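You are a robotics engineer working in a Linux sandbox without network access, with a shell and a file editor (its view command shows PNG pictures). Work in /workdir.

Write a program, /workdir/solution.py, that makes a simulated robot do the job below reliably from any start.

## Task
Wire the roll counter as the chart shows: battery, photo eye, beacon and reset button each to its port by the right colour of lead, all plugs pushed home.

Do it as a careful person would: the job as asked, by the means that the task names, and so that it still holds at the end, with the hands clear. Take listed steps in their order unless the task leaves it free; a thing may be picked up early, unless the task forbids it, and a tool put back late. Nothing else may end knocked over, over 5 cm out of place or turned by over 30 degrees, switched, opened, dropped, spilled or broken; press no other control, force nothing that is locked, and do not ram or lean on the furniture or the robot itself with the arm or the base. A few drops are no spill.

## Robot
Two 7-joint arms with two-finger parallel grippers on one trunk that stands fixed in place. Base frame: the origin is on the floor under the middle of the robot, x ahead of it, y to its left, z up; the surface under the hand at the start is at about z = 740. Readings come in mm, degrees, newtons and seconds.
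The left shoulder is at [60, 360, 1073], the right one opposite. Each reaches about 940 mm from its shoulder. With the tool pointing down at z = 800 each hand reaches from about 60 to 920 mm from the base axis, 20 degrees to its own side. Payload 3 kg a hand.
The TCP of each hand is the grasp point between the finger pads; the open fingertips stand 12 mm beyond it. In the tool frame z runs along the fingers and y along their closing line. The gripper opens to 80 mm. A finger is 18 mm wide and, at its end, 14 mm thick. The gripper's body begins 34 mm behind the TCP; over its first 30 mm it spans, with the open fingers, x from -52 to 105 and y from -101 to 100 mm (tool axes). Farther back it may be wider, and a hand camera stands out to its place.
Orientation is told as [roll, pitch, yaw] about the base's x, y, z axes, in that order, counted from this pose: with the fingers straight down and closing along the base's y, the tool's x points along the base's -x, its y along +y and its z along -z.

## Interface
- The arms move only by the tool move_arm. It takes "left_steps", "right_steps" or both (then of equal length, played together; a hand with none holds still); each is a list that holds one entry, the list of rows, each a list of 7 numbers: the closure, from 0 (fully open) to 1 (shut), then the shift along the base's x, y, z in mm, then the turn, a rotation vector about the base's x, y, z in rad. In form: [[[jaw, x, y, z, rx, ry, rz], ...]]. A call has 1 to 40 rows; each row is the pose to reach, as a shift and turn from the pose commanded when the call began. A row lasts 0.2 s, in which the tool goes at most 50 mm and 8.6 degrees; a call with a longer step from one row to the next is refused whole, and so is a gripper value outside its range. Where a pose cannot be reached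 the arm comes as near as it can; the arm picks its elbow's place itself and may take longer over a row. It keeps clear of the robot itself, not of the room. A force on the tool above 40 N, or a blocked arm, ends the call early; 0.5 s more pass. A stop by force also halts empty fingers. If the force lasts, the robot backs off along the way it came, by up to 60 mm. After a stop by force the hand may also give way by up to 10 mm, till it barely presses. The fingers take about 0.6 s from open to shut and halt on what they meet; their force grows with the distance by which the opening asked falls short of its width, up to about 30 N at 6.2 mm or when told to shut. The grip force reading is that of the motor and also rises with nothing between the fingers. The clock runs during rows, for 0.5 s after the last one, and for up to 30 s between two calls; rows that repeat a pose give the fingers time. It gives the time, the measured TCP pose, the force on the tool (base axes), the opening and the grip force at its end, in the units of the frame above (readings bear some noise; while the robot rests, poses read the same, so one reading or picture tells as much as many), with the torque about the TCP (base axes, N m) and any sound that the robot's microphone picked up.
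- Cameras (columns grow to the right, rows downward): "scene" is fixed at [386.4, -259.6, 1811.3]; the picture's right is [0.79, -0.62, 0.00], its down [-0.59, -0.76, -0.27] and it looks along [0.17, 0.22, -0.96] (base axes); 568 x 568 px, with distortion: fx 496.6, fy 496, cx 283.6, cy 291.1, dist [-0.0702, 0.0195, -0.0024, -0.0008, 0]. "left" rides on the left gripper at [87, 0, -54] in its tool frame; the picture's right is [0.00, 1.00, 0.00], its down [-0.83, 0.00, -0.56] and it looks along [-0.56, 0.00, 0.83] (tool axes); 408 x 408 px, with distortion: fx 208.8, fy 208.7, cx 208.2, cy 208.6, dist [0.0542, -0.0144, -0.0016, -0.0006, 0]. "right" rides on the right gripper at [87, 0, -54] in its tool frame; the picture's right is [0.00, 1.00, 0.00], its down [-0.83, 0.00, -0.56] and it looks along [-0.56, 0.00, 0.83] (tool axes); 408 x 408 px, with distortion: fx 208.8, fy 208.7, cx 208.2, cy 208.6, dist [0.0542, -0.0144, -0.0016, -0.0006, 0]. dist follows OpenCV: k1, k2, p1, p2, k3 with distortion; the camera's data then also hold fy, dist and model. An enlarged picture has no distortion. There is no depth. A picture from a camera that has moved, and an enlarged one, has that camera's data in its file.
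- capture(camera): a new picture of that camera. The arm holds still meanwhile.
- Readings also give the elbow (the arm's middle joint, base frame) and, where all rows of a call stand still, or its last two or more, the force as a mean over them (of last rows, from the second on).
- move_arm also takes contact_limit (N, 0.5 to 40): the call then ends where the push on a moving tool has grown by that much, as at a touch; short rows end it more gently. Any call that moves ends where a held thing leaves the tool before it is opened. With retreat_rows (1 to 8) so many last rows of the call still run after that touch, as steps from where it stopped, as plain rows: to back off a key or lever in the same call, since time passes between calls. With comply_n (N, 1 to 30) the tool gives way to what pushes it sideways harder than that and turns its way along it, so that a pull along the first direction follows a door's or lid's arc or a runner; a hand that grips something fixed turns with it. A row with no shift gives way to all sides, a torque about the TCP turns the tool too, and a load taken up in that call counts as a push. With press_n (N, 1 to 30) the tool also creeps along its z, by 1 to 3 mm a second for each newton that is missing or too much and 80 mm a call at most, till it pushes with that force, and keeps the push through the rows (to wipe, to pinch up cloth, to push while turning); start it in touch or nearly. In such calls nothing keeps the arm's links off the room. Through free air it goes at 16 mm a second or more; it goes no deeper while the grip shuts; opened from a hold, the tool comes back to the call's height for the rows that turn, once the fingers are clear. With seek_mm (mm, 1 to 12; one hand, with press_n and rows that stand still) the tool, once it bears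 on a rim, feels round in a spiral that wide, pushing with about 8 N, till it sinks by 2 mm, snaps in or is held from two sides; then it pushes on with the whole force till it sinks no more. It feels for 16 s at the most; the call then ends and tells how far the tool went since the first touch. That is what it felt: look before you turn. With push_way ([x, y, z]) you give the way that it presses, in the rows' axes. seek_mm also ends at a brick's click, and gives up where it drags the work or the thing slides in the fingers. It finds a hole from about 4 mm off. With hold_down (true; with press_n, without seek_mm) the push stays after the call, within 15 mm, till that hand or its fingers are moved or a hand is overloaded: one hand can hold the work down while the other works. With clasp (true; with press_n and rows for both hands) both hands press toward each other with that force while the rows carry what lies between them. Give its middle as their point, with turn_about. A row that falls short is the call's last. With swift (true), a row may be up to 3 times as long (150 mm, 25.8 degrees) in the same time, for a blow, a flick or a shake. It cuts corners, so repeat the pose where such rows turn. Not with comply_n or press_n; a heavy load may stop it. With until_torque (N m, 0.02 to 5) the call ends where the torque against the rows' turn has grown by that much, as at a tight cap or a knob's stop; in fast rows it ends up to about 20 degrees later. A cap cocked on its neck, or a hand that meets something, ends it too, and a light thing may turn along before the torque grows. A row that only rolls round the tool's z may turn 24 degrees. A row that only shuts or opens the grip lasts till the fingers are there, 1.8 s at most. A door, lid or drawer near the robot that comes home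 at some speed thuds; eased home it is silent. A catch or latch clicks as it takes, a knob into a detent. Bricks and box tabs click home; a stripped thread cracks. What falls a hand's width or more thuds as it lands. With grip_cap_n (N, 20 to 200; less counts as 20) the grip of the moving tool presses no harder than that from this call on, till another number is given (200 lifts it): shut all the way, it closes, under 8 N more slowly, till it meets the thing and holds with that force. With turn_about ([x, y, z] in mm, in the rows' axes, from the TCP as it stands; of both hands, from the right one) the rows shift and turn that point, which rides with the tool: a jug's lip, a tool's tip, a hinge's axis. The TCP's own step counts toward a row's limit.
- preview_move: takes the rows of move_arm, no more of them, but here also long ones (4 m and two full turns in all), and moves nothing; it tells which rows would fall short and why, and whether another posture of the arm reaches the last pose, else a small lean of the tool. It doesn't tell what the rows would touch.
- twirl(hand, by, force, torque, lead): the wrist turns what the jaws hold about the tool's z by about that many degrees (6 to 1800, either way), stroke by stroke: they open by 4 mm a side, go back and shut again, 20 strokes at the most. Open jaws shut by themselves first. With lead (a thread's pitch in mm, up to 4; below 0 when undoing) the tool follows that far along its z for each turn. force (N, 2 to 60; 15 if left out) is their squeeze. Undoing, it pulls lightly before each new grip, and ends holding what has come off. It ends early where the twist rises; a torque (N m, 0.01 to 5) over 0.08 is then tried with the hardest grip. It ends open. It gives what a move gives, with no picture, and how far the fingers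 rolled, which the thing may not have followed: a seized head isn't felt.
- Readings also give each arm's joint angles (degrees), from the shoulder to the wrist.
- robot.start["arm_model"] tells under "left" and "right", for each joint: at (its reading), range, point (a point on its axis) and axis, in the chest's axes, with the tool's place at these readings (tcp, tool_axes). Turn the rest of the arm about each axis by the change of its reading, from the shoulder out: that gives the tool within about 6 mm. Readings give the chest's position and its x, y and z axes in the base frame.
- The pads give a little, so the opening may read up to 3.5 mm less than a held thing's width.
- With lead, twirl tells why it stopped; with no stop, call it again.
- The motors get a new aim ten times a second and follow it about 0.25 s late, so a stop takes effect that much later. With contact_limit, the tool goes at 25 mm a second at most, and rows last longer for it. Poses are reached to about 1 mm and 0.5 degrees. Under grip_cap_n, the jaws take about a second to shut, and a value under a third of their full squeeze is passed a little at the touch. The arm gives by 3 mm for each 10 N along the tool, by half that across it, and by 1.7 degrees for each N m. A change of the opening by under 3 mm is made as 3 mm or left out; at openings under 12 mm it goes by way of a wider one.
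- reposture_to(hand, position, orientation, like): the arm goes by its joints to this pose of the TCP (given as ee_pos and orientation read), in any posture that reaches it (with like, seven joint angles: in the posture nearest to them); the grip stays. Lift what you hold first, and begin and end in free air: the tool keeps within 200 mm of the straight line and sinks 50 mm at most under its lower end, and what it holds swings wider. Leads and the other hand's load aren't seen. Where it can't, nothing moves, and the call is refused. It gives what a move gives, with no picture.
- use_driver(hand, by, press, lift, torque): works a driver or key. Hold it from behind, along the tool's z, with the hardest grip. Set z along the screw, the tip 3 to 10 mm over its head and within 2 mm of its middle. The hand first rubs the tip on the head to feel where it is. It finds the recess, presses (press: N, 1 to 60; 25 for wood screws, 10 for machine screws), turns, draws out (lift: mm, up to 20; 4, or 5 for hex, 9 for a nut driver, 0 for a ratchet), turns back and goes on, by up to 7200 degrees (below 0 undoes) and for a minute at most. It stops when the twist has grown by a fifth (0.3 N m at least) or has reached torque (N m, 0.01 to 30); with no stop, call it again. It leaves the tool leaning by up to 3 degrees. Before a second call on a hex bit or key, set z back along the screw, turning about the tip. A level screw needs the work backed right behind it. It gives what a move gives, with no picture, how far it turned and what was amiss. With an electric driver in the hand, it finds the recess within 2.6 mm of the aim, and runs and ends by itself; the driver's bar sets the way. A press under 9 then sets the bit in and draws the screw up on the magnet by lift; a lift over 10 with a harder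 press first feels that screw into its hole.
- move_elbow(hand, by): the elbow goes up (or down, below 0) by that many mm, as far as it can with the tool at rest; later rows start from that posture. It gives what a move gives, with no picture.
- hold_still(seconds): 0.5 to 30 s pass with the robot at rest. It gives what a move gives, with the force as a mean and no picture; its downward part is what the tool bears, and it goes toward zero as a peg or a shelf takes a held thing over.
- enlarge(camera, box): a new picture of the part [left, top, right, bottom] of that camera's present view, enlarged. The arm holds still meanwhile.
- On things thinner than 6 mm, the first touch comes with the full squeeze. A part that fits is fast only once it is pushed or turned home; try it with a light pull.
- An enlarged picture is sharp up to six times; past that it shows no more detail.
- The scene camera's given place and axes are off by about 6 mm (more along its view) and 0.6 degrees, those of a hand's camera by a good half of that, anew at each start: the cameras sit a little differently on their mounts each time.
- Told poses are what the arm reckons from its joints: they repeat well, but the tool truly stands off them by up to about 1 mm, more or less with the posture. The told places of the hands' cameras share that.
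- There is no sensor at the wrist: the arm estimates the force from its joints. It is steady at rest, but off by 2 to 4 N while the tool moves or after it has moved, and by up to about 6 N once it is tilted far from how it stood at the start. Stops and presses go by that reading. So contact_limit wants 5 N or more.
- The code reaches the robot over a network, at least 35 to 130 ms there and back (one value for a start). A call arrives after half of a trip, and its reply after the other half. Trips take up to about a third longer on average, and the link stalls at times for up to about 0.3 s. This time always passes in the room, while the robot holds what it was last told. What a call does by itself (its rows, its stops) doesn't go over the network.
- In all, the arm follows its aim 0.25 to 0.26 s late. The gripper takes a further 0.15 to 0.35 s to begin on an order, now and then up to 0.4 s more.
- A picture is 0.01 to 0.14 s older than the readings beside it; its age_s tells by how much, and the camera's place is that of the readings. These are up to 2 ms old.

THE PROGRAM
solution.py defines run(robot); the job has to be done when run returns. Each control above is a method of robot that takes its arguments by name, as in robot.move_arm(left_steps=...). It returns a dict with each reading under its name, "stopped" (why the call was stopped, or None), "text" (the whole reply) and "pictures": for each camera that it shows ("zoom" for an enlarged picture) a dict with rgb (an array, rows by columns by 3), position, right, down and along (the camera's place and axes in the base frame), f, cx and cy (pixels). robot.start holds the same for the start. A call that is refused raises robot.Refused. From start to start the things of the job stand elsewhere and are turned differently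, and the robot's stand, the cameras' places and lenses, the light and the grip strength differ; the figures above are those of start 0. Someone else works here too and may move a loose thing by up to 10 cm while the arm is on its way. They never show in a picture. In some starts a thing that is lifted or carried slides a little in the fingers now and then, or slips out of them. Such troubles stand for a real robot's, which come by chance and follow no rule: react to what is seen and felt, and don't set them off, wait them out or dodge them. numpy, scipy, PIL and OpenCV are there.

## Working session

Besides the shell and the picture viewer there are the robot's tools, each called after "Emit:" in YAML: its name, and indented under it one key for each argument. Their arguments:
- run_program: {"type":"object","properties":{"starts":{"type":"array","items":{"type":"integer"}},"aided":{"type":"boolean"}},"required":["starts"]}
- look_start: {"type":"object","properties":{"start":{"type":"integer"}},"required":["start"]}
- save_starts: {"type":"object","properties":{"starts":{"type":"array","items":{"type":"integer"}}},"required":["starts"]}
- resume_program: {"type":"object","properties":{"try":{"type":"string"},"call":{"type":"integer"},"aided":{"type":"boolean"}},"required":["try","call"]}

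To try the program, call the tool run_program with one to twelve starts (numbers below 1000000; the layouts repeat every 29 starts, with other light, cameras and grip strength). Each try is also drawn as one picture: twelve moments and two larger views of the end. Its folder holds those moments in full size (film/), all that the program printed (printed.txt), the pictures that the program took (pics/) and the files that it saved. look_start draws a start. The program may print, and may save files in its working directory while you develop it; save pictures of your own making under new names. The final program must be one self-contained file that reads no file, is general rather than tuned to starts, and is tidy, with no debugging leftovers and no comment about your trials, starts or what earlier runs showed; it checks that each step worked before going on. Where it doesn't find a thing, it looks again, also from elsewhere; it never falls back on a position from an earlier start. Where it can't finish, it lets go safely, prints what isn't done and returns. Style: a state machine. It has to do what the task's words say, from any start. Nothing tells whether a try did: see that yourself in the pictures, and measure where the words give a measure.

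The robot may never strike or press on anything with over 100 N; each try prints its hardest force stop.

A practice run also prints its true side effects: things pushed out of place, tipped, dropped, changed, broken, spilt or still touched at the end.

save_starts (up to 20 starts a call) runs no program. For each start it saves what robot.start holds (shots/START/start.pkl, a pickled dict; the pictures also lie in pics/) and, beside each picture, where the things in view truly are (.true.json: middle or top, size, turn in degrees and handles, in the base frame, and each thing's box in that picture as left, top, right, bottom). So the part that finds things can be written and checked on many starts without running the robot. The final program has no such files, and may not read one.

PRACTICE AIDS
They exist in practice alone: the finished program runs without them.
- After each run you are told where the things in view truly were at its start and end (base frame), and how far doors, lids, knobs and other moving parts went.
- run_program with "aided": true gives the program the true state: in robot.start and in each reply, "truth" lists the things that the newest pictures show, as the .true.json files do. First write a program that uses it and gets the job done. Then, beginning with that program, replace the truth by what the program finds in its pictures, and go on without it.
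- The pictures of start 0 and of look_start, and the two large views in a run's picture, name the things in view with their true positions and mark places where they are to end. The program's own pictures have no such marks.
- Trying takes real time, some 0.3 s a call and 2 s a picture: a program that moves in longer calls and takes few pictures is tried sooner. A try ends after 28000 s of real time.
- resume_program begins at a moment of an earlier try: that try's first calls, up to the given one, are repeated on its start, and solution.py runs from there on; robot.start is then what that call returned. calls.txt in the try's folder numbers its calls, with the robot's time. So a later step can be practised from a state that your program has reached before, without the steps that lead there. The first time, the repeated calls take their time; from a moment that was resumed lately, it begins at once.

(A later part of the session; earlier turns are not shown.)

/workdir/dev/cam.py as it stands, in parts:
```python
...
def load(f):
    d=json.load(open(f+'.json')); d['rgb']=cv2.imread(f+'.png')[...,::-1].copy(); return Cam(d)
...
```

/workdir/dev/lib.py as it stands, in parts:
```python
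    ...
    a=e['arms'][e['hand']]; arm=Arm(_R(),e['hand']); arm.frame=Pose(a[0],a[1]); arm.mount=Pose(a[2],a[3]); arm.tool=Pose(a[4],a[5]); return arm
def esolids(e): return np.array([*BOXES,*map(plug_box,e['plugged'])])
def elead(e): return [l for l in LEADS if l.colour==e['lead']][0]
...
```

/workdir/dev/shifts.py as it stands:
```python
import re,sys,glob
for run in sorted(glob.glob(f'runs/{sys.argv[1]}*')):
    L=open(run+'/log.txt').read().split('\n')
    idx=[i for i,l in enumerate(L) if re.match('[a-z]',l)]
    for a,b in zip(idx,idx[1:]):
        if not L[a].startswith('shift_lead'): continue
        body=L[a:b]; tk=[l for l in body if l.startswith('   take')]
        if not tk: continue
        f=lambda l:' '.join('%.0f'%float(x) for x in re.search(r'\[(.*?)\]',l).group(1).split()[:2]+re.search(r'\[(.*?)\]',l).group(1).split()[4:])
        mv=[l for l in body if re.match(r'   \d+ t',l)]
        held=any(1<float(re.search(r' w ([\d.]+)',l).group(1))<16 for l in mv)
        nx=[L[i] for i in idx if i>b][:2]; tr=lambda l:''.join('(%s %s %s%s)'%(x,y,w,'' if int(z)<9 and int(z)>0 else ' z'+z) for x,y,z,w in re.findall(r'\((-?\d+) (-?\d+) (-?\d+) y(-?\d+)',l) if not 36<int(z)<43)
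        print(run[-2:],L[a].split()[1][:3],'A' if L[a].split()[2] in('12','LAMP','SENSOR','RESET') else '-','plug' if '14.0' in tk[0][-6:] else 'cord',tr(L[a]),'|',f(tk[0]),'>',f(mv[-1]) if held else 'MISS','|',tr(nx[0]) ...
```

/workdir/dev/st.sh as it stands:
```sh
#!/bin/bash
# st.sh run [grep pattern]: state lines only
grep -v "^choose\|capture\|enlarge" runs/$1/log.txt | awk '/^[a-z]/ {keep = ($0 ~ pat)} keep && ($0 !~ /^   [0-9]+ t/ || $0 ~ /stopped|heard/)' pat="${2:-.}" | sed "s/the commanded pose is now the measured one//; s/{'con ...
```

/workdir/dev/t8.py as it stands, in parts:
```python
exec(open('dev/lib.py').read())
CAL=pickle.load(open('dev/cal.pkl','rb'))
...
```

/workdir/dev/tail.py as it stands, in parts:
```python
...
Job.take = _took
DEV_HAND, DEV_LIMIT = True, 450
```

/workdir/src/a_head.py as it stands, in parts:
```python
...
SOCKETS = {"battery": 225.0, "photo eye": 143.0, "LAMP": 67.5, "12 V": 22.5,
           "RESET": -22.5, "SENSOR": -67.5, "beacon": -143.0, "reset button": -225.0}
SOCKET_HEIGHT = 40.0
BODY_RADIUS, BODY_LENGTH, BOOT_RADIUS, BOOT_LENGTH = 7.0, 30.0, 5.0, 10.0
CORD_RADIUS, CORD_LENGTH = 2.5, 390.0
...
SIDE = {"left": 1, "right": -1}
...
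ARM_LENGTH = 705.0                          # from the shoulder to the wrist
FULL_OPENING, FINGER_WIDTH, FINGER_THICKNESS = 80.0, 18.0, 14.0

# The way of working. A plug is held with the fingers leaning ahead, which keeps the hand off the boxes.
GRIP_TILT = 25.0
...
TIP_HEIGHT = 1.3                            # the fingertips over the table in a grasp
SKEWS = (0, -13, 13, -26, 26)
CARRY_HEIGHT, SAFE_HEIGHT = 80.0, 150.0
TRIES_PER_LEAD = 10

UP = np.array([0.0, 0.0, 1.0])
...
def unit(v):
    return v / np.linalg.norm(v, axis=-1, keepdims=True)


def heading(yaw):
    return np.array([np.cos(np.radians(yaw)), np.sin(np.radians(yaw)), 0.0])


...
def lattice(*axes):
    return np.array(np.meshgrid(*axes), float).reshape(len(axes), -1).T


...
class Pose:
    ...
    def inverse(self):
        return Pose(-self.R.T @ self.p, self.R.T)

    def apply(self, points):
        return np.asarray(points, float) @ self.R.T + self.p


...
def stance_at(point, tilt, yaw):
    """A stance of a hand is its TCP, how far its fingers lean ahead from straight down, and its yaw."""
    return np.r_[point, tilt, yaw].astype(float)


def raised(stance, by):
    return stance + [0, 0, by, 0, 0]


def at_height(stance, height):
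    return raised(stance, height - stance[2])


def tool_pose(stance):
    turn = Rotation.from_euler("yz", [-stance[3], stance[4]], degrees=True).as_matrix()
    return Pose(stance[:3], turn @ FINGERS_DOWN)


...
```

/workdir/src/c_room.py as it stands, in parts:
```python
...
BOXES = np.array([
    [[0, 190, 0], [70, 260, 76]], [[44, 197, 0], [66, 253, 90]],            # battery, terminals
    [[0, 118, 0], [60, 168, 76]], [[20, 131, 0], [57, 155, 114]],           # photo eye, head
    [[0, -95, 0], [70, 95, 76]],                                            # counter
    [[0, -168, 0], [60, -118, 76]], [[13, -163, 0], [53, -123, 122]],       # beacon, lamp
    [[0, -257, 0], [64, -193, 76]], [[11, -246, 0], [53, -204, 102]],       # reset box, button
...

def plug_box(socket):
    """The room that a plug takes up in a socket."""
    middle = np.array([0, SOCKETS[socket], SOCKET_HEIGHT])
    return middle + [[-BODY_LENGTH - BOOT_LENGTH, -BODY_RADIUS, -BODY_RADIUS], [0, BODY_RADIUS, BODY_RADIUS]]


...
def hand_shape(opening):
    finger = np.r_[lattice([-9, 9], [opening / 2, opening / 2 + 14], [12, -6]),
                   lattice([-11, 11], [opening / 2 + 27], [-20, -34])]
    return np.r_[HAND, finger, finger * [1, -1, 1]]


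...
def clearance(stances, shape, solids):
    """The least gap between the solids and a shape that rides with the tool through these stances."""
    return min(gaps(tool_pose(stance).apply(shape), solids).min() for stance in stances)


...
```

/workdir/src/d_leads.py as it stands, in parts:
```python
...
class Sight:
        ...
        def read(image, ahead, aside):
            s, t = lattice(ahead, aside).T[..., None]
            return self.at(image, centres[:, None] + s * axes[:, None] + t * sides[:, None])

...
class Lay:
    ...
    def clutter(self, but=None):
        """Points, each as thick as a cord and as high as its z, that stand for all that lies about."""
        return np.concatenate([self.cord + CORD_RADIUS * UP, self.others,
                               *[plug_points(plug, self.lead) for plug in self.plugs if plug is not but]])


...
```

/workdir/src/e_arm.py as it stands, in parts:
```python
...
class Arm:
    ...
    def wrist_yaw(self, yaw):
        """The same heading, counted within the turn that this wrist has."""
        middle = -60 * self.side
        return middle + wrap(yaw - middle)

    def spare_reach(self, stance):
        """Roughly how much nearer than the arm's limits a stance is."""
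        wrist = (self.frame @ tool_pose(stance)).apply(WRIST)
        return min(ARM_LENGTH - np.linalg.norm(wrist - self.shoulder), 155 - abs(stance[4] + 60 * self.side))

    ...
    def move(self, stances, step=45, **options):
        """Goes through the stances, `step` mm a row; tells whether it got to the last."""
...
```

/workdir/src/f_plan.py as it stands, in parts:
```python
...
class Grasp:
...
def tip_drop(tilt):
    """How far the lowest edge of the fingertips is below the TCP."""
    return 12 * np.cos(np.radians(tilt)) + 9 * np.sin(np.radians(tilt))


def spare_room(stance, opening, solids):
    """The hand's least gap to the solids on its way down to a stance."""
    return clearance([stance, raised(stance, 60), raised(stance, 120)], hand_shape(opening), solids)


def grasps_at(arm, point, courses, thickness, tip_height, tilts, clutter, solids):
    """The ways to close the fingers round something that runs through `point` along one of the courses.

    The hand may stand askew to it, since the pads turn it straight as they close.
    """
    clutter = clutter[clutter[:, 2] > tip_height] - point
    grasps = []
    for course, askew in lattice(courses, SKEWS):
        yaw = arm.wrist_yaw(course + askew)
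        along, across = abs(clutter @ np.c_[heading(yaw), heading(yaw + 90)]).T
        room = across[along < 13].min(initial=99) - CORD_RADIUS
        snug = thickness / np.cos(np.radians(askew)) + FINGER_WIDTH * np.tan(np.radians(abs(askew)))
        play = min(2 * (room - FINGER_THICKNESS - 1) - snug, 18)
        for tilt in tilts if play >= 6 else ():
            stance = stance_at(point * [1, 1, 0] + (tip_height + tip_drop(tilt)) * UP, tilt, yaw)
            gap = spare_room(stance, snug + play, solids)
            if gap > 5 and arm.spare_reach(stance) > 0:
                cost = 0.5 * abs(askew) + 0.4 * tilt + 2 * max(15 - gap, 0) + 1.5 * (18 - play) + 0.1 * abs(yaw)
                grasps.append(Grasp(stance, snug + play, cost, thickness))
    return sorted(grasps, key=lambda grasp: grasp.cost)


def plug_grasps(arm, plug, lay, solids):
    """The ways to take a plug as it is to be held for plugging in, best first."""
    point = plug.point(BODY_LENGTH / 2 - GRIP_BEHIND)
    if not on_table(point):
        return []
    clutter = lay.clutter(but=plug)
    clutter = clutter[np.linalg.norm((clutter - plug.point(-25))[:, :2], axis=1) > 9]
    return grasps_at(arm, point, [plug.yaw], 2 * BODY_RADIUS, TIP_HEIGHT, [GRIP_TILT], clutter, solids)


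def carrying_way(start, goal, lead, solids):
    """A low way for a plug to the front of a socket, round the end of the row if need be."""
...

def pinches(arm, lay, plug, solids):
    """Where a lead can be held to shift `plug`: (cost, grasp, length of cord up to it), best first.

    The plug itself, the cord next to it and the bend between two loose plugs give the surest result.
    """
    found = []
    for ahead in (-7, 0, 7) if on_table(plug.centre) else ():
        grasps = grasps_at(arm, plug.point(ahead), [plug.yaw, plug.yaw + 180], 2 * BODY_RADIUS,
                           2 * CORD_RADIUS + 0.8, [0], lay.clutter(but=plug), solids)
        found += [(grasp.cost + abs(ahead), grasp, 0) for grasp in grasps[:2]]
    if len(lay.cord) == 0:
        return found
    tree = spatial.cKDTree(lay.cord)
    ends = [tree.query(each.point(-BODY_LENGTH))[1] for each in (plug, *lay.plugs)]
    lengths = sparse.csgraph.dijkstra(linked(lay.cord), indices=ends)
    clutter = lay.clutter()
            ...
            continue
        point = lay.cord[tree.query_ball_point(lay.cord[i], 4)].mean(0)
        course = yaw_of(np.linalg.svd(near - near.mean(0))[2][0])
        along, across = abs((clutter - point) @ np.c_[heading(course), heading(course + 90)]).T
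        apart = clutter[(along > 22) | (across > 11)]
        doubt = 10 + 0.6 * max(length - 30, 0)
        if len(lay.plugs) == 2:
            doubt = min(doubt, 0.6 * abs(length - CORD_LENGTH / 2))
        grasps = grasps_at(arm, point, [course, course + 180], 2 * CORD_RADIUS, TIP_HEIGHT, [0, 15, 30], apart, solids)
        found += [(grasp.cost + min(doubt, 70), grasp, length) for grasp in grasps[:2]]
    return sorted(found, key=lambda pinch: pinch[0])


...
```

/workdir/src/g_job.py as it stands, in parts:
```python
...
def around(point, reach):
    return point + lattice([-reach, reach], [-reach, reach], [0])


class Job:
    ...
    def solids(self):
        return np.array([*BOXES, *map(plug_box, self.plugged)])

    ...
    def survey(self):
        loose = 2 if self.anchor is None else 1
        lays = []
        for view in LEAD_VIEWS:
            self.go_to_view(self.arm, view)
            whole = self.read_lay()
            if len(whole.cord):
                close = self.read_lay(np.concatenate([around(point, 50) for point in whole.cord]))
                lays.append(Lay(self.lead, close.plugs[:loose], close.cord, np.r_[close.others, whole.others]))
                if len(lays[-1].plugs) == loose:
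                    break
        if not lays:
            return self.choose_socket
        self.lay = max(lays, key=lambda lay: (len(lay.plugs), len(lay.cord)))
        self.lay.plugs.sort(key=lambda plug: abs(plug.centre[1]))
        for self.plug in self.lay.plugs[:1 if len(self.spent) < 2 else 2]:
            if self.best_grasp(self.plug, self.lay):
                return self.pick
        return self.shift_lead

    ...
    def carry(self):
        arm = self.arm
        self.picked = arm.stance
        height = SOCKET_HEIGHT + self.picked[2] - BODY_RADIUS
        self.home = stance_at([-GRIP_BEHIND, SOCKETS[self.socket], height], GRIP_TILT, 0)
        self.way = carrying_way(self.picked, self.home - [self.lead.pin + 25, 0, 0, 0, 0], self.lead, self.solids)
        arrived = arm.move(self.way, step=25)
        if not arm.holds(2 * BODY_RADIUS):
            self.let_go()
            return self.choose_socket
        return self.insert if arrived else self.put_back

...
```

View /workdir/view/a.png

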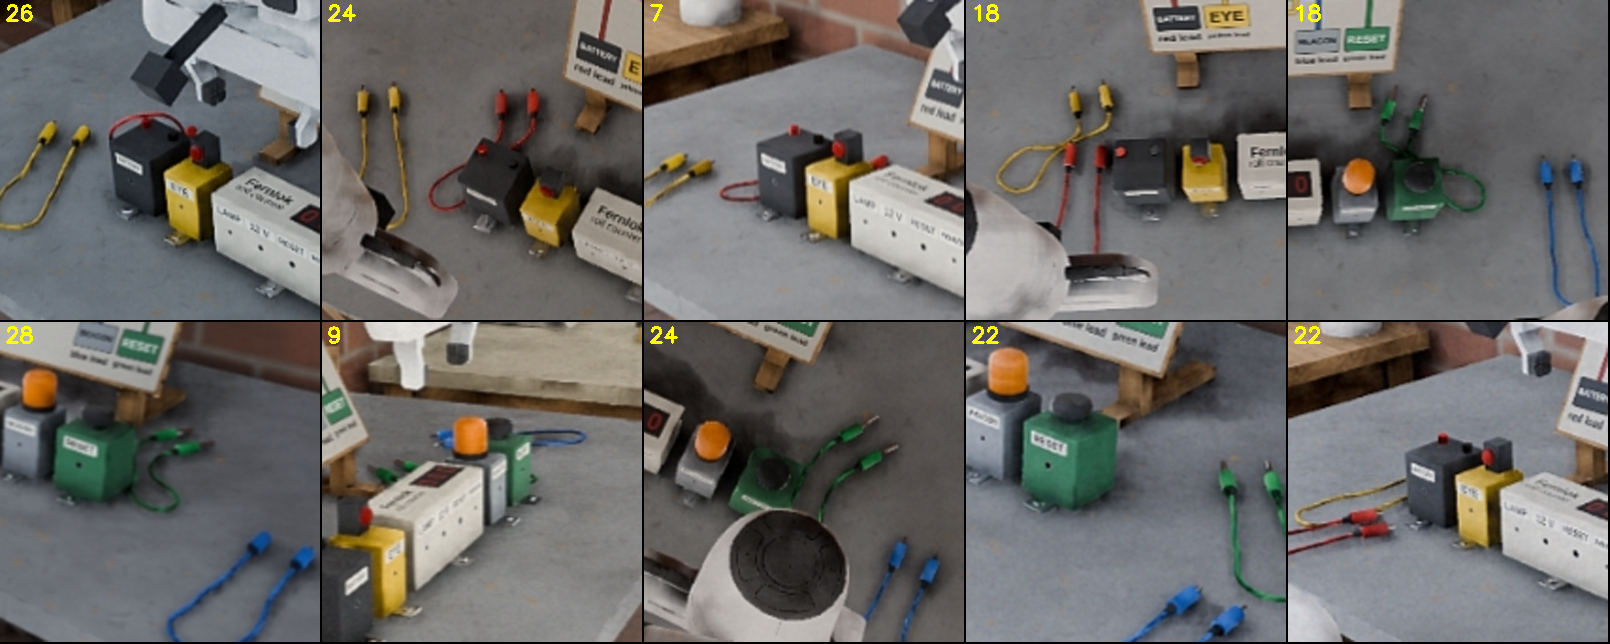

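```bash
cd /workdir
python3 - <<'EOF'
p='src/c_room.py'; s=open(p).read()
s=s.replace('''def plug_box(socket):
    """The room that a plug takes up in a socket."""
    middle = np.array([0, SOCKETS[socket], SOCKET_HEIGHT])
    return middle + [[-BODY_LENGTH - BOOT_LENGTH, -BODY_RADIUS, -BODY_RADIUS], [0, BODY_RADIUS, BODY_RADIUS]]
''','''def solids_with(plugged):
    """The boxes, and the room that plugs and their stiff cords take up in these sockets."""
    plug = np.array([[[-BODY_LENGTH - BOOT_LENGTH, -BODY_RADIUS, -BODY_RADIUS], [0, BODY_RADIUS, BODY_RADIUS]],
                     [[-80, -10, -14], [-BODY_LENGTH - BOOT_LENGTH, 10, 3]]])
    return np.concatenate([BOXES, *[plug + [0, SOCKETS[socket], SOCKET_HEIGHT] for socket in plugged]])
''')
s=s.replace('''    finger = np.r_[lattice([-9, 9], [opening / 2, opening / 2 + 14], [12, -6]),
                   lattice([-11, 11], [opening / 2 + 27], [-20, -34])]''','''    finger = np.r_[lattice([-9, 9], [opening / 2, opening / 2 + 14], [12, -6, -20]),
                   lattice([-11, 11], [opening / 2 + 27], [-20, -34])]''')
open(p,'w').write(s)

p='src/f_plan.py'; s=open(p).read()
a=s.index('def grasps_at'); b=s.index('def plug_grasps')
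s=s[:a]+'''def finger_room(clutter, stance):
    """How far to either side the fingers can reach in a stance before they stand on some of the clutter."""
    offsets = (clutter - stance[:3]) @ tool_pose(stance).R
    in_line = (abs(offsets[:, 0]) < FINGER_WIDTH / 2 + 4) & (offsets[:, 2] < FINGERTIP + 0.5)
    return abs(offsets[in_line, 1]).min(initial=99) - CORD_RADIUS


def grasps_at(arm, point, courses, skews, thickness, tip_height, tilts, clutter, solids):
    """The ways to close the fingers round something that runs through `point` along one of the courses.

    The hand may stand askew to it, since the pads turn it straight as they close.
    """
    grasps = []
    for course, askew, tilt in lattice(courses, skews, tilts):
        stance = stance_at(point * [1, 1, 0] + (tip_height + tip_drop(tilt)) * UP, tilt, arm.wrist_yaw(course + askew))
        snug = thickness / np.cos(np.radians(askew)) + FINGER_WIDTH * np.tan(np.radians(abs(askew)))
        play = min(2 * (finger_room(clutter, stance) - FINGER_THICKNESS - 1) - snug, 18)
        if play >= 6 and arm.spare_reach(stance) > 0:
            gap = spare_room(stance, snug + play, solids)
            if gap > 5:
                cost = 0.5 * abs(askew) + 0.4 * tilt + 2 * max(15 - gap, 0) + 1.5 * (18 - play) + 0.1 * abs(stance[4])
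                grasps.append(Grasp(stance, snug + play, cost, thickness))
    return sorted(grasps, key=lambda grasp: grasp.cost)


'''+s[b:]
s=s.replace("return 12 * np.cos(np.radians(tilt)) + 9 * np.sin(np.radians(tilt))","return FINGERTIP * np.cos(np.radians(tilt)) + FINGER_WIDTH / 2 * np.sin(np.radians(tilt))")
s=s.replace("clearance([stance, raised(stance, 60), raised(stance, 120)], hand_shape(opening), solids)","clearance([raised(stance, by) for by in (0, 25, 60, 120)], hand_shape(opening), solids)")
s=s.replace("grasps_at(arm, point, [plug.yaw], 2 * BODY_RADIUS,","grasps_at(arm, point, [plug.yaw], SKEWS, 2 * BODY_RADIUS,")
s=s.replace("[plug.yaw, plug.yaw + 180], 2 * BODY_RADIUS,","[plug.yaw, plug.yaw + 180], WIDE_SKEWS, 2 * BODY_RADIUS,")
s=s.replace("grasps = grasps_at(arm, point, [course, course + 180], 2 * CORD_RADIUS, TIP_HEIGHT, [0, 15, 30], apart, solids)","grasps = grasps_at(arm, point, [course, course + 180], (0, -20, 20, -40, 40), 2 * CORD_RADIUS,\n                           TIP_HEIGHT, [0, 15, 30], apart, solids)")
s=s.replace('''def pinches(''','''def hoisting_way(start, goal, side):
    """A way that lifts a lead by one plug till it hangs free, and lays it out beside the row."""
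    return [at_height(start, 120),
            stance_at([0, side * 400, HOIST_HEIGHT], GRIP_TILT, 0),
            stance_at([0, side * 400, HOIST_HEIGHT - 30], GRIP_TILT, 0),
            stance_at([-120, goal[1] + side * 90, 230], GRIP_TILT, 0),
            at_height(goal, CARRY_HEIGHT), goal]


def pinches(''')
open(p,'w').write(s)

p='src/a_head.py'; s=open(p).read()
s=s.replace("FULL_OPENING, FINGER_WIDTH, FINGER_THICKNESS = 80.0, 18.0, 14.0","FULL_OPENING, FINGER_WIDTH, FINGER_THICKNESS = 80.0, 18.0, 14.0\nFINGERTIP = 12.0                            # beyond the TCP")
s=s.replace("SKEWS = (0, -13, 13, -26, 26)\nCARRY_HEIGHT, SAFE_HEIGHT = 80.0, 150.0","SKEWS = (0, -13, 13, -26, 26)\nWIDE_SKEWS = (*SKEWS, -36, 36, -45, 45)\nCARRY_HEIGHT, SAFE_HEIGHT, HOIST_HEIGHT = 80.0, 150.0, 460.0")
open(p,'w').write(s)

p='src/g_job.py'; s=open(p).read()
s=s.replace("return np.array([*BOXES, *map(plug_box, self.plugged)])","return solids_with(self.plugged)")
s=s.replace("around(point, 50) for point in whole.cord","around(point, 75) for point in whole.cord")
s=s.replace('''        self.way = carrying_way(self.picked, self.home - [self.lead.pin + 25, 0, 0, 0, 0], self.lead, self.solids)
        arrived = arm.move(self.way, step=25)
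''','''        goal = self.home - [self.lead.pin + 25, 0, 0, 0, 0]
        if self.anchor is None:
            self.way = hoisting_way(self.picked, goal, arm.side)
            arrived = arm.move(self.way[:2], step=25) and arm.move(self.way[2:], step=25)
        else:
            self.way = carrying_way(self.picked, goal, self.lead, self.solids)
            arrived = arm.move(self.way, step=25)
''')
open(p,'w').write(s)
p='dev/lib.py'; s=open(p).read()
s=s.replace("np.array([*BOXES,*map(plug_box,e['plugged'])])","solids_with(e['plugged'])")
open(p,'w').write(s)
EOF
sed -i 's/DEV_HAND, DEV_LIMIT = True, 450/DEV_HAND, DEV_LIMIT = True, 500/' dev/tail.py
./build.sh dev && python3 dev/t8.py | tr '\n' ';' | sed 's/array//g; s/  */ /g; s/\.,//g; s/askew //g;s/open //g' | cut -c1-2500
```

```text
1179 solution.py
29 red drag (5.0, ([-50 296 13 0 -73.]), ([-188 475 31 0 -104.])) 1.2;29 yellow direct -0 32 4 115.0;29 blue direct -0 32 4 80.0;29 green direct 13 37 4 115.0;30 red drag (5.0, ([-47 297 13 0 -72.]), ([-188 440 31 0 -95.])) 1.6;30 yellow direct 0 32 4 80.0;30 blue drag (5.0, ([ -53 -304 13 0 27.]), ([-188 -405 31 0 66.])) 1.6;30 green drag (5.0, ([ 65 -399 13 0 -13.]), ([ -38 -475 31 0 -12.])) 1.8;31 red direct -26 41 4 80.0;31 yellow direct 0 32 4 80.0;31 blue direct 0 32 4 115.0;31 green drag (5.0, ([-139 -263 13 0 -27.]), ([-188 -335 31 0 5.])) 1.5;32 red direct -0 32 3 80.0;32 yellow direct -0 32 4 80.0;32 blue direct -13 37 4 115.0;32 green direct -26 42 4 115.0;33 red drag (5.0, ([ 17 355 13 0 60.]), ([-188 440 31 0 68.])) 1.1;33 yellow direct -26 41 4 115.0;33 blue direct 0 32 3 80.0;33 green direct -0 32 4 80.0;34 red drag (5.0, ([-164 282 13 0 30.]), ([-188 405 31 0 -10.])) 1.6;34 yellow direct -13 37 4 80.0;34 blue direct 0 32 4 80.0;34 green drag (5.0, ([-118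 -313 13 0 -59.]), ([-188 -440 31 0 -29.])) 1.4;35 red drag (5.0, ([ 95 297 13 0 10.]), ([-188 335 88 0 14.])) 0.3;35 yellow direct 0 32 4 80.0;35 blue direct 0 32 4 80.0;35 green direct -26 39 4 115.0;36 red drag (5.0, ([-15 293 16 30 -65.]), ([-188 440 34 30 -86.])) 1.2;36 yellow direct -0 32 4 80.0;36 blue direct -0 32 4 80.0;36 green direct -0 32 4 80.0;37 red direct 0 32 3 80.0;37 yellow direct 0 32 4 80.0;37 blue direct 0 32 4 80.0;37 green drag (5.0, ([ -85 -381 13 0 -35.]), ([-158 -440 31 0 -27.])) 1.7;38 red drag (5.0, ([-45 333 13 0 -4.]), ([-188 405 31 0 -16.])) 1.6;38 yellow direct 0 32 4 80.0;38 blue direct -13 37 4 80.0;38 green drag (5.0, ([ 11 -304 16 30 75.]), ([-188 -475 34 30 94.])) 0.7;39 red drag (5.0, ([-124 318 13 0 20.]), ([-188 405 31 0 -4.])) 1.3;39 yellow direct -13 37 4 115.0;39 blue direct -0 32 4 80.0;39 green drag (5.0, ([-137 -291 13 0 -19.]), ([-188 -300 31 0 -11.])) 1.8;40 red drag (5.0, ([-154 354 13 0 14.]), ([-188 405 31 0 1.])) 1.4;40 yellow direct -0 32 4 80.0;40 blue drag (5.0, ([ -11 -473 13 0 -38.]), ([ -38 -510 31 0 -30.])) 1.9;40 green drag (5.0, ([ -65 -405 13 0 -30.]), ([-158 -440 31 0 -33.])) 1.6;
```

Emit:
run_program:
  starts: [44,45,47,48,53,54,55,57]
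  aided: true

```text
start 44: the program ran to its end; ended at 509 s after 350 calls; force stops 0; side effects: cnt green lead a is still touched; picture: runs/011_start44/film.png
truly, at the start (base frame, mm): blue lead middle [770.0, -465.0, 744.0]; blue plug middle [889.0, -449.0, 747.0], turned -93.0 degrees; blue plug middle [882.0, -491.0, 747.0], turned -91.0 degrees; red lead middle [593.0, 277.0, 743.0]; red plug middle [703.0, 242.0, 747.0], turned -119.0 degrees; red plug middle [682.0, 203.0, 747.0], turned -119.0 degrees; green lead middle [749.0, -427.0, 744.0]; green plug middle [860.0, -365.0, 747.0], turned -70.0 degrees; green plug middle [873.0, -407.0, 747.0], turned -71.0 degrees; yellow lead middle [802.0, 222.0, 743.0]; yellow plug middle [884.0, 305.0, 747.0], turned -54.0 degrees; yellow plug middle [910.0, 270.0, 747.0], turned -54.0 degrees
truly, at the end (base frame, mm): blue lead middle [614.0, -137.0, 764.0]; blue plug middle [697.0, -242.0, 780.0], turned -91.0 degrees; blue plug middle [697.0, -32.0, 780.0], turned -90.0 degrees; red lead middle [544.0, 136.0, 697.0]; red plug middle [518.0, 148.0, 522.0], turned -9.0 degrees; red plug middle [694.0, 125.0, 779.0], turned -90.0 degrees; green lead middle [624.0, -606.0, 745.0]; green plug middle [676.0, -499.0, 749.0], turned 162.0 degrees; green plug middle [716.0, -531.0, 747.0], turned 119.0 degrees; yellow lead middle [616.0, -59.0, 763.0]; yellow plug middle [697.0, -167.0, 780.0], turned -91.0 degrees; yellow plug middle [697.0, 43.0, 780.0], turned -90.0 degrees
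spci sDsDsDsDsDsDsDsDsDsDspci spci spci spciBspci sDsDsDsDsDsp 0 t 509.2

start 45: the program ran to its end; ended at 503 s after 304 calls; force stops 0; side effects: none; picture: runs/011_start45/film.png
truly, at the start (base frame, mm): blue lead middle [591.0, -362.0, 743.0]; blue plug middle [703.0, -325.0, 747.0], turned -83.0 degrees; blue plug middle [709.0, -369.0, 747.0], turned -83.0 degrees; red lead middle [720.0, 389.0, 743.0]; red plug middle [834.0, 410.0, 747.0], turned -89.0 degrees; red plug middle [834.0, 366.0, 747.0], turned -90.0 degrees; green lead middle [697.0, -287.0, 743.0]; green plug middle [805.0, -230.0, 747.0], turned -65.0 degrees; green plug middle [824.0, -270.0, 747.0], turned -65.0 degrees; yellow lead middle [681.0, 407.0, 745.0]; yellow plug middle [759.0, 499.0, 747.0], turned -51.0 degrees; yellow plug middle [785.0, 458.0, 747.0], turned -52.0 degrees
truly, at the end (base frame, mm): blue lead middle [611.0, 13.0, 768.0]; blue plug middle [697.0, -93.0, 780.0], turned -91.0 degrees; blue plug middle [697.0, 117.0, 780.0], turned -90.0 degrees; red lead middle [615.0, 170.0, 765.0]; red plug middle [695.0, 73.0, 780.0], turned -90.0 degrees; red plug middle [695.0, 275.0, 780.0], turned -90.0 degrees; green lead middle [578.0, -143.0, 752.0]; green plug middle [642.0, -224.0, 751.0], turned -134.0 degrees; green plug middle [705.0, -175.0, 780.0], turned -90.0 degrees; yellow lead middle [601.0, 97.0, 768.0]; yellow plug middle [697.0, -17.0, 780.0], turned -90.0 degrees; yellow plug middle [697.0, 193.0, 780.0], turned -90.0 degrees
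sDsDspci sDspci spci spci sDspci sDspci vPvPvsDspciBspci vspci s 0 t 502.6

start 47: the program ran to its end; ended at 478 s after 351 calls; force stops 0; side effects: none; picture: runs/011_start47/film.png
truly, at the start (base frame, mm): blue lead middle [651.0, -547.0, 743.0]; blue plug middle [768.0, -526.0, 747.0], turned -91.0 degrees; blue plug middle [767.0, -570.0, 747.0], turned -91.0 degrees; red lead middle [670.0, 227.0, 743.0]; red plug middle [785.0, 237.0, 747.0], turned -96.0 degrees; red plug middle [781.0, 194.0, 747.0], turned -96.0 degrees; green lead middle [779.0, -367.0, 743.0]; green plug middle [883.0, -312.0, 747.0], turned -113.0 degrees; green plug middle [866.0, -352.0, 747.0], turned -113.0 degrees; yellow lead middle [792.0, 267.0, 743.0]; yellow plug middle [866.0, 233.0, 747.0], turned -79.0 degrees; yellow plug middle [874.0, 190.0, 747.0], turned -79.0 degrees
truly, at the end (base frame, mm): blue lead middle [610.0, -138.0, 769.0]; blue plug middle [697.0, -243.0, 780.0], turned -90.0 degrees; blue plug middle [697.0, -32.0, 780.0], turned -90.0 degrees; red lead middle [544.0, 135.0, 698.0]; red plug middle [515.0, 148.0, 521.0], turned -5.0 degrees; red plug middle [695.0, 125.0, 780.0], turned -90.0 degrees; green lead middle [619.0, -224.0, 766.0]; green plug middle [705.0, -325.0, 780.0], turned -90.0 degrees; green plug middle [705.0, -122.0, 780.0], turned -90.0 degrees; yellow lead middle [625.0, -60.0, 762.0]; yellow plug middle [697.0, -167.0, 780.0], turned -90.0 degrees; yellow plug middle [697.0, 43.0, 780.0], turned -89.0 degrees
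Not done: the red lead is not home in the 12 V socket.
sDspci sDsDsDsDsDsDsDsDspci sDsDspci spci spci sDspci spci vvvvvvv 7 t 477.5

start 48: the program ran to its end; ended at 500 s after 334 calls; force stops 0; side effects: cnt green lead a is still touched; picture: runs/011_start48/film.png
truly, at the start (base frame, mm): blue lead middle [764.0, -319.0, 743.0]; blue plug middle [866.0, -258.0, 747.0], turned -70.0 degrees; blue plug middle [880.0, -300.0, 747.0], turned -70.0 degrees; red lead middle [777.0, 318.0, 743.0]; red plug middle [893.0, 314.0, 747.0], turned -103.0 degrees; red plug middle [883.0, 271.0, 747.0], turned -103.0 degrees; green lead middle [684.0, -393.0, 744.0]; green plug middle [782.0, -314.0, 747.0], turned -56.0 degrees; green plug middle [799.0, -347.0, 747.0], turned -59.0 degrees; yellow lead middle [709.0, 454.0, 743.0]; yellow plug middle [825.0, 474.0, 747.0], turned -91.0 degrees; yellow plug middle [824.0, 430.0, 747.0], turned -91.0 degrees
truly, at the end (base frame, mm): blue lead middle [623.0, -33.0, 771.0]; blue plug middle [697.0, 68.0, 780.0], turned 89.0 degrees; blue plug middle [697.0, -142.0, 780.0], turned -91.0 degrees; red lead middle [546.0, 236.0, 698.0]; red plug middle [695.0, 225.0, 780.0], turned -90.0 degrees; green lead middle [532.0, -279.0, 747.0]; green plug middle [654.0, -225.0, 780.0], turned -90.0 degrees; yellow lead middle [623.0, 35.0, 770.0]; yellow plug middle [697.0, 143.0, 780.0], turned -90.0 degrees; yellow plug middle [697.0, -67.0, 780.0], turned 89.0 degrees
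spci sDsDsDsDsDsDsDsDsDspciBspci spci spspspci spci spspspciBspc 0 t 500.3

start 53: the program ran to its end; ended at 473 s after 299 calls; force stops 0; side effects: none; picture: runs/011_start53/film.png
truly, at the start (base frame, mm): blue lead middle [629.0, -430.0, 743.0]; blue plug middle [745.0, -412.0, 747.0], turned -92.0 degrees; blue plug middle [744.0, -456.0, 747.0], turned -92.0 degrees; red lead middle [771.0, 275.0, 743.0]; red plug middle [865.0, 292.0, 747.0], turned -62.0 degrees; red plug middle [886.0, 254.0, 747.0], turned -62.0 degrees; green lead middle [754.0, -287.0, 743.0]; green plug middle [881.0, -304.0, 747.0], turned -125.0 degrees; green plug middle [856.0, -340.0, 747.0], turned -125.0 degrees; yellow lead middle [701.0, 388.0, 743.0]; yellow plug middle [786.0, 471.0, 747.0], turned -56.0 degrees; yellow plug middle [810.0, 434.0, 747.0], turned -56.0 degrees
truly, at the end (base frame, mm): blue lead middle [610.0, -37.0, 770.0]; blue plug middle [697.0, -142.0, 780.0], turned -91.0 degrees; blue plug middle [697.0, 68.0, 780.0], turned -90.0 degrees; red lead middle [615.0, 122.0, 761.0]; red plug middle [695.0, 23.0, 780.0], turned -90.0 degrees; red plug middle [695.0, 225.0, 780.0], turned -89.0 degrees; green lead middle [613.0, -118.0, 766.0]; green plug middle [705.0, -225.0, 780.0], turned -90.0 degrees; green plug middle [705.0, -22.0, 780.0], turned -90.0 degrees; yellow lead middle [607.0, 40.0, 769.0]; yellow plug middle [697.0, -67.0, 780.0], turned -90.0 degrees; yellow plug middle [697.0, 143.0, 780.0], turned -90.0 degrees
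sDspci spciBspciBsDspci sDspci spci spci spci sDspci spci vvvvvvvv 8 t 472.9

start 54: the program ran to its end; ended at 343 s after 231 calls; force stops 0; side effects: none; picture: runs/011_start54/film.png
truly, at the start (base frame, mm): blue lead middle [637.0, -393.0, 743.0]; blue plug middle [747.0, -351.0, 747.0], turned -79.0 degrees; blue plug middle [755.0, -394.0, 747.0], turned -79.0 degrees; red lead middle [745.0, 395.0, 743.0]; red plug middle [859.0, 377.0, 747.0], turned -110.0 degrees; red plug middle [844.0, 336.0, 747.0], turned -110.0 degrees; green lead middle [698.0, -341.0, 744.0]; green plug middle [781.0, -250.0, 747.0], turned -53.0 degrees; green plug middle [812.0, -283.0, 747.0], turned -54.0 degrees; yellow lead middle [678.0, 514.0, 743.0]; yellow plug middle [795.0, 497.0, 747.0], turned -109.0 degrees; yellow plug middle [780.0, 456.0, 747.0], turned -109.0 degrees
truly, at the end (base frame, mm): blue lead middle [611.0, 13.0, 768.0]; blue plug middle [697.0, -93.0, 780.0], turned -91.0 degrees; blue plug middle [697.0, 117.0, 780.0], turned -90.0 degrees; red lead middle [616.0, 169.0, 765.0]; red plug middle [695.0, 73.0, 780.0], turned -90.0 degrees; red plug middle [695.0, 275.0, 780.0], turned -89.0 degrees; green lead middle [611.0, -71.0, 769.0]; green plug middle [705.0, -175.0, 780.0], turned -90.0 degrees; green plug middle [705.0, 28.0, 780.0], turned -90.0 degrees; yellow lead middle [601.0, 96.0, 768.0]; yellow plug middle [697.0, -17.0, 780.0], turned -90.0 degrees; yellow plug middle [697.0, 193.0, 780.0], turned -90.0 degrees
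sDspci spci spci spci sDspci spci spci spci vvvvvvvv 8 t 343.3

start 55: the program ran to its end; ended at 346 s after 241 calls; force stops 0; side effects: none; picture: runs/011_start55/film.png
truly, at the start (base frame, mm): blue lead middle [603.0, -496.0, 743.0]; blue plug middle [715.0, -459.0, 747.0], turned -83.0 degrees; blue plug middle [721.0, -503.0, 747.0], turned -83.0 degrees; red lead middle [768.0, 200.0, 792.0]; red plug middle [829.0, 266.0, 747.0], turned -57.0 degrees; red plug middle [853.0, 229.0, 747.0], turned -57.0 degrees; green lead middle [559.0, -307.0, 743.0]; green plug middle [678.0, -347.0, 747.0], turned -119.0 degrees; green plug middle [657.0, -386.0, 747.0], turned -119.0 degrees; yellow lead middle [658.0, 299.0, 743.0]; yellow plug middle [748.0, 375.0, 747.0], turned -60.0 degrees; yellow plug middle [770.0, 337.0, 747.0], turned -60.0 degrees
truly, at the end (base frame, mm): blue lead middle [607.0, -88.0, 771.0]; blue plug middle [697.0, -193.0, 780.0], turned -90.0 degrees; red lead middle [629.0, 61.0, 767.0]; red plug middle [694.0, 175.0, 780.0], turned -87.0 degrees; red plug middle [694.0, -27.0, 781.0], turned -152.0 degrees; green lead middle [610.0, -172.0, 769.0]; green plug middle [705.0, -275.0, 780.0], turned -90.0 degrees; green plug middle [705.0, -72.0, 780.0], turned -90.0 degrees; yellow lead middle [612.0, -11.0, 767.0]; yellow plug middle [697.0, -117.0, 780.0], turned -90.0 degrees; yellow plug middle [697.0, 93.0, 780.0], turned -90.0 degrees
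sDsDspci sDspci spci spci spci spci spci spci vvvvvvvv 8 t 345.6

start 57: the program ran to its end; ended at 340 s after 221 calls; force stops 0; side effects: none; picture: runs/011_start57/film.png
truly, at the start (base frame, mm): blue lead middle [622.0, -494.0, 743.0]; blue plug middle [739.0, -476.0, 747.0], turned -92.0 degrees; blue plug middle [737.0, -520.0, 747.0], turned -92.0 degrees; red lead middle [572.0, 238.0, 743.0]; red plug middle [673.0, 295.0, 747.0], turned -71.0 degrees; red plug middle [687.0, 253.0, 747.0], turned -71.0 degrees; green lead middle [806.0, -314.0, 743.0]; green plug middle [925.0, -284.0, 747.0], turned -116.0 degrees; green plug middle [905.0, -324.0, 747.0], turned -116.0 degrees; yellow lead middle [623.0, 452.0, 743.0]; yellow plug middle [733.0, 410.0, 747.0], turned -121.0 degrees; yellow plug middle [710.0, 373.0, 747.0], turned -121.0 degrees
truly, at the end (base frame, mm): blue lead middle [610.0, -88.0, 769.0]; blue plug middle [697.0, -193.0, 780.0], turned -90.0 degrees; blue plug middle [697.0, 18.0, 780.0], turned -90.0 degrees; red lead middle [614.0, 71.0, 762.0]; red plug middle [695.0, -27.0, 780.0], turned -90.0 degrees; red plug middle [694.0, 175.0, 780.0], turned -88.0 degrees; green lead middle [616.0, -167.0, 765.0]; green plug middle [705.0, -275.0, 780.0], turned -90.0 degrees; green plug middle [705.0, -72.0, 780.0], turned -90.0 degrees; yellow lead middle [612.0, -11.0, 766.0]; yellow plug middle [697.0, -117.0, 780.0], turned -90.0 degrees; yellow plug middle [697.0, 93.0, 780.0], turned -90.0 degrees
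spci spci spci spci spci spci sDspci spci vvvvvvvv 8 t 339.8
```

```bash
cd /workdir && cat > dev/first.py <<'EOF'
import re,sys,glob
for run in sorted(glob.glob(f'runs/{sys.argv[1]}*')):
    L=[l for l in open(run+'/log.txt').read().split('\n') if re.match('[a-z]',l)]
    tr=lambda l:[tuple(map(int,t)) for t in re.findall(r'\((-?\d+) (-?\d+) (-?\d+) y(-?\d+)',l)]
    out=[]
    for i,l in enumerate(L):
        if l.startswith('carry') and l.split()[2] not in('12','LAMP','SENSOR','RESET') and i+4<len(L):
            b=tr(l); c=[t for t in tr(L[i+1]) if not 36<t[2]<43]; d=[t for t in tr(L[i+3]) if not 36<t[2]<43]
            out.append(f"{l.split()[1][:3]} {c} {d if L[i+3].startswith('survey') else L[i+2][:8]} {L[i+4][:4]}".replace(',','').replace('[','').replace(']',''))
    print(run[-2:],' | '.join(out))
EOF
python3 dev/first.py 011; for r in 44 45 48 53; do echo == $r; grep -B9 "^put_back" runs/011_start$r/log.txt | grep -v "enlarge\|^--" | sed "s/the commanded pose is now the measured one//; s/{'press_n.*}//; s/stopped in row//; s/([a-z]* hand)//;s/  */ /g; s/the [a-z]* tool went since the first touch://" | grep "inhand\|5r\|put_back\|:" | cut -c1-190; done
```

```text
44 red (-203 245 -246 90) (-192 248 -219 81) shif | yel (-81 390 6 61) (-84 385 6 62) pick | blu (-80 -382 6 -56) (-81 -381 6 -59) pick
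45 red (-65 412 7 38) (-65 413 7 38) shif | yel (-108 391 7 64) (-109 389 7 66) pick | blu (-72 -393 7 -56) (-72 -393 7 -56) shif | gre (-104 -367 7 -30) put_back surv | gre (-76 -225 46 -6) (-112 -363 7 -34) check_pl surv | gre (-87 -254 7 7) (-74 -268 11 -44) limi
47 red (-200 247 -246 95) (-193 248 -219 87) shif | yel (-100 387 11 108) (-167 408 11 146) shif | blu (-69 -378 7 -52) (-69 -377 7 -53) pick | gre (-85 -401 7 -80) (-79 -401 7 -94) pick
48 red (-200 245 -243 91) (-190 247 -218 84) shif | yel (-192 227 -238 60) put_back surv | yel (-109 336 7 77) (-104 339 7 -110) pick | blu (-111 -346 7 -70) (-104 -347 7 111) pick | gre (-129 -357 7 -67) put_back surv
53 red (-64 404 9 58) (-64 404 9 58) pick | yel (-90 354 7 54) (-90 354 7 54) pick | blu (-78 -384 7 -55) (-79 -383 7 -57) pick | gre (-97 -373 7 -51) (-95 -375 7 -60) pick
54 red (-111 369 7 40) (-111 369 7 44) pick | yel (-102 387 7 60) (-102 386 7 63) pick | blu (-60 -376 7 -50) (-61 -375 7 -52) pick | gre (-123 -389 7 -53) (-123 -389 7 -53) pick
55 red (-125 347 10 12) (-125 347 10 12) shif | yel (-47 355 6 41) (-48 355 6 43) pick | blu (-58 -377 6 -49) (-58 -377 6 -50) pick | gre (-109 -380 6 -49) (-110 -382 6 -47) pick
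57 red (-114 455 7 65) (-115 455 7 65) pick | yel (-72 381 7 55) (-73 381 7 56) pick | blu (-82 -376 7 -55) (-82 -375 7 -56) pick | gre (-92 -381 7 -64) (-88 -383 7 -78) pick
== 44
 inhand truth (-15 -143 39 y0 t91) (-52 67 39 y2 t98) tcp [-63. 66.8 49.3 25.1 0.1]
 256 t365.8 r 5r [-36.9 71.9 44.2 24.8 -0.1] F [-8.5, -3.9, -1.8] w 12.6 g 38.1  [2.3, 3.9, -4.2]
put_back blue LAMP t366.9 truth (-15 -142 39 y-1 t90) (-50 68 44 y3 t110)
== 45
 inhand truth (-68 -226 42 y0 t95) (-104 -367 7 y-30 t90) tcp [ -78.8 -225.1 48.8 25.1 -0. ]
 248 t394.8 r 5r [ -49.7 -222.3 44.4 24.6 0.3] F [-6.9, -4.3, -4.7] w 13.1 g 23.4  [4.7, 2.6, -4.8]
 249 t396.4 r 5r [ -34.4 -220.7 43.1 24.6 0.5] F [-8.9, -1.9, -4.1] w 13.1 g 23.0 
put_back green reset button t397.9 truth (-74 -226 56 y8 t144) (-102 -366 7 y-42 t90)
== 48
 inhand truth (-196 231 -238 y63 t3) (-53 143 41 y1 t96) tcp [-63. 143. 49.5 24.9 -0.1]
 188 t243.3 l 5r [-30.4 143.1 47.4 22.7 0.5] F [-2.0, 0.2, 0.3] w 12.8 g 23.9 5 : it sank and bears again, or is held from two sides;  [6.6, 0.3, 0.2]
 189 t245.0 l 5r [-29.3 143. 46.8 21.9 0.5] F [-28.7, 3.0, 5.8] w 12.8 g 24.5 
put_back yellow photo eye t246.2 truth (-203 165 -241 y77 t7) (-44 142 41 y1 t96)
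 inhand truth (-129 -357 7 y-67 t90) (-69 -225 42 y1 t95) tcp [ -78.2 -224.9 49.4 25. -0.1]
 315 t459.3 r 5r [ -51.2 -223.9 43.3 24.8 0.3] F [-7.8, -3.0, -0.3] w 12.8 g 24.1  [3.2, 1.0, -5.5]
put_back green reset button t460.6 truth (-126 -349 7 y-71 t90) (-68 -224 49 y2 t109)
== 53
 inhand truth (-50 22 42 y2 t83) (-15 224 40 y0 t90) tcp [-59.3 22.6 49. 25.4 -0. ]
 72 t113.1 l 5r [-29.4 20.7 50.9 23.6 1.5] F [0.9, 0.2, 0.6] w 12.9 g 33.6 5 : it sank and bears again, or is held from two sides;  [1.7, -1.2, 0.7]
 73 t114.7 l 5r [-28.2 19.9 51. 22.9 1.7] F [-29.3, 8.4, 7.6] w 12.9 g 33.9 
put_back red 12 V t116.0 truth (-40 23 42 y2 t84) (-15 224 40 y1 t90)
 inhand truth (-52 22 43 y1 t83) (-15 224 40 y1 t90) tcp [-60. 22.3 49. 25.4 -0.1]
 94 t155.2 l 5r [-28.3 20.7 49.5 23.6 2.7] F [-1.2, -0.2, 1.7] w 12.9 g 33.6 5 : it sank and bears again, or is held from two sides;  [1.4, -1.4, 0.1]
 95 t156.8 l 5r [-27.2 20.1 49.3 23. 2.8] F [-30.8, 7.6, 8.1] w 13.3 g 34.2 
put_back red 12 V t158.1 truth (-42 22 43 y1 t84) (-15 224 40 y1 t90)
```

```bash
cd /workdir && cat > dev/hand.py <<'EOF'
exec(open('dev/lib.py').read())
for run in sorted(glob.glob(f'runs/{sys.argv[1]}*')):
    L=pickle.load(open(run+'/log.pkl','rb')); out=[]
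    for i,e in enumerate(L):
        if e['state']=='insert' and e['call']=='enlarge':
            j=i-1
            while L[j]['state']=='carry': j-=1
            row=[]
            for q in L[j-1:i]:
                a=q['arms'][q['hand']]; lead=elead(q); F=Pose(a[0],a[1]); tool=F.inverse()@Pose(a[4],a[5])
                P=[(F.inverse().apply(np.array(t['centre'])+heading(t['yaw']+90)*(5-lead.pin/2)),t) for t in q['truth'] if t['name']==lead.colour+' plug']
                if not P: row.append('?'); continue
                c,t=min(P,key=lambda p:np.linalg.norm(p[0]-tool.p)); fw=unit(-tool.R[:,0]*[1,1,0]); d=c-tool.p
                row.append('%d'%t['tilt'])
            bad=abs(t['tilt']-90)>2 or abs(d[2]+9)>2.2 or abs(d@fw-9)>2.5
            if bad: out.append(f"{lead.colour[:3]} n{e['n']} tilt {' '.join(row)} d {d@fw:.0f} {d[2]:.0f}")
    print(run[5:],' | '.join(out))
EOF
python3 dev/hand.py 01; python3 - <<'EOF'
exec(open('dev/lib.py').read())
for run in sorted(glob.glob('runs/011*')):
    L=pickle.load(open(run+'/log.pkl','rb')); out=[]
    for e in L:
        if e['state']=='carry':
            a=e['arms'][e['hand']]; F=Pose(a[0],a[1]); tool=F.inverse()@Pose(a[4],a[5])
            if tool.p[2]>400:
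                P=[(F.inverse().apply(t['centre']),t) for t in e['truth'] if t['name']==e['lead']+' plug']
                for c,t in P:
                    if c[2]<300: out.append(f"{e['lead'][:3]} {(c-tool.p)[0]:.0f} {(c-tool.p)[1]*SIDE[e['hand']]:.0f} {c[2]:.0f} t{t['tilt']}")
    print(run[-2:],' | '.join(out))
EOF
```

```text
010_start29 yel n176 tilt 90 93 93 d 11 -7 | gre n269 tilt 90 93 93 d 15 -7
010_start32 yel n109 tilt 90 93 93 d 11 -8 | gre n193 tilt 90 91 91 d 13 -9
010_start35 
010_start40 red n85 tilt 90 94 94 d 11 -8 | gre n336 tilt 90 90 91 d 14 -9
010_start41 gre n238 tilt 90 91 91 d 13 -9
010_start42 yel n211 tilt 90 90 93 d 11 -8
010_start43 yel n149 tilt 90 91 94 d 11 -9
010_start44 red n64 tilt 90 90 93 d 11 -10 | gre n289 tilt 90 90 90 d 29 -9
011_start44 red n40 tilt 90 90 90 94 d 7 -10 | blu n236 tilt 90 90 94 94 d 9 -9 | blu n254 tilt 90 90 98 d 11 -10
011_start45 blu n192 tilt 90 91 94 d 8 -8 | gre n245 tilt 90 90 93 95 d 11 -7 | gre n269 tilt 106 106 106 106 d 4 -2
011_start47 yel n229 tilt 90 91 97 d 11 -9
011_start48 yel n185 tilt 90 90 92 96 d 10 -9 | yel n227 tilt 90 90 92 d 16 -8 | blu n262 tilt 90 90 94 93 d 10 -8 | blu n280 tilt 90 90 91 d 15 -9 | gre n313 tilt 90 91 91 95 d 9 -8
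011_start53 red n69 tilt 82 83 83 d 8 -7 | red n91 tilt 81 82 83 d 8 -6
011_start54 blu n157 tilt 90 90 97 d 10 -10
011_start55 red n64 tilt 96 96 96 96 d 8 -9 | red n94 tilt 84 84 84 d 7 -8 | gre n187 tilt 90 91 95 95 d 11 -8
011_start57 
44 red -99 -0 86 t3 | yel -40 15 81 t8 | blu -134 24 92 t10
45 red -81 18 89 t3 | yel -27 30 87 t11 | blu -21 30 89 t12 | gre -91 6 79 t7 | gre -71 -37 74 t3 | gre -70 20 81 t23
47 red -88 2 82 t2 | yel -16 23 105 t31 | blu -126 -19 93 t6 | gre -42 32 105 t35
48 red -164 -1 106 t13 | yel -93 4 81 t3 | yel -77 -10 84 t6 | blu -125 21 90 t8 | gre -109 17 81 t5 | gre -65 16 78 t4
53 red -33 53 103 t13 | yel -60 9 84 t4 | blu -34 20 88 t9 | gre -51 21 82 t12
54 red -81 6 86 t0 | yel -31 11 85 t9 | blu -107 -17 89 t5 | gre -105 3 82 t4
55 red -79 -21 94 t21 | yel -49 20 84 t6 | blu -28 17 85 t11 | gre -76 18 76 t3
57 red -79 6 84 t0 | yel -30 1 84 t9 | blu -70 7 80 t2 | gre -40 37 93 t18
```

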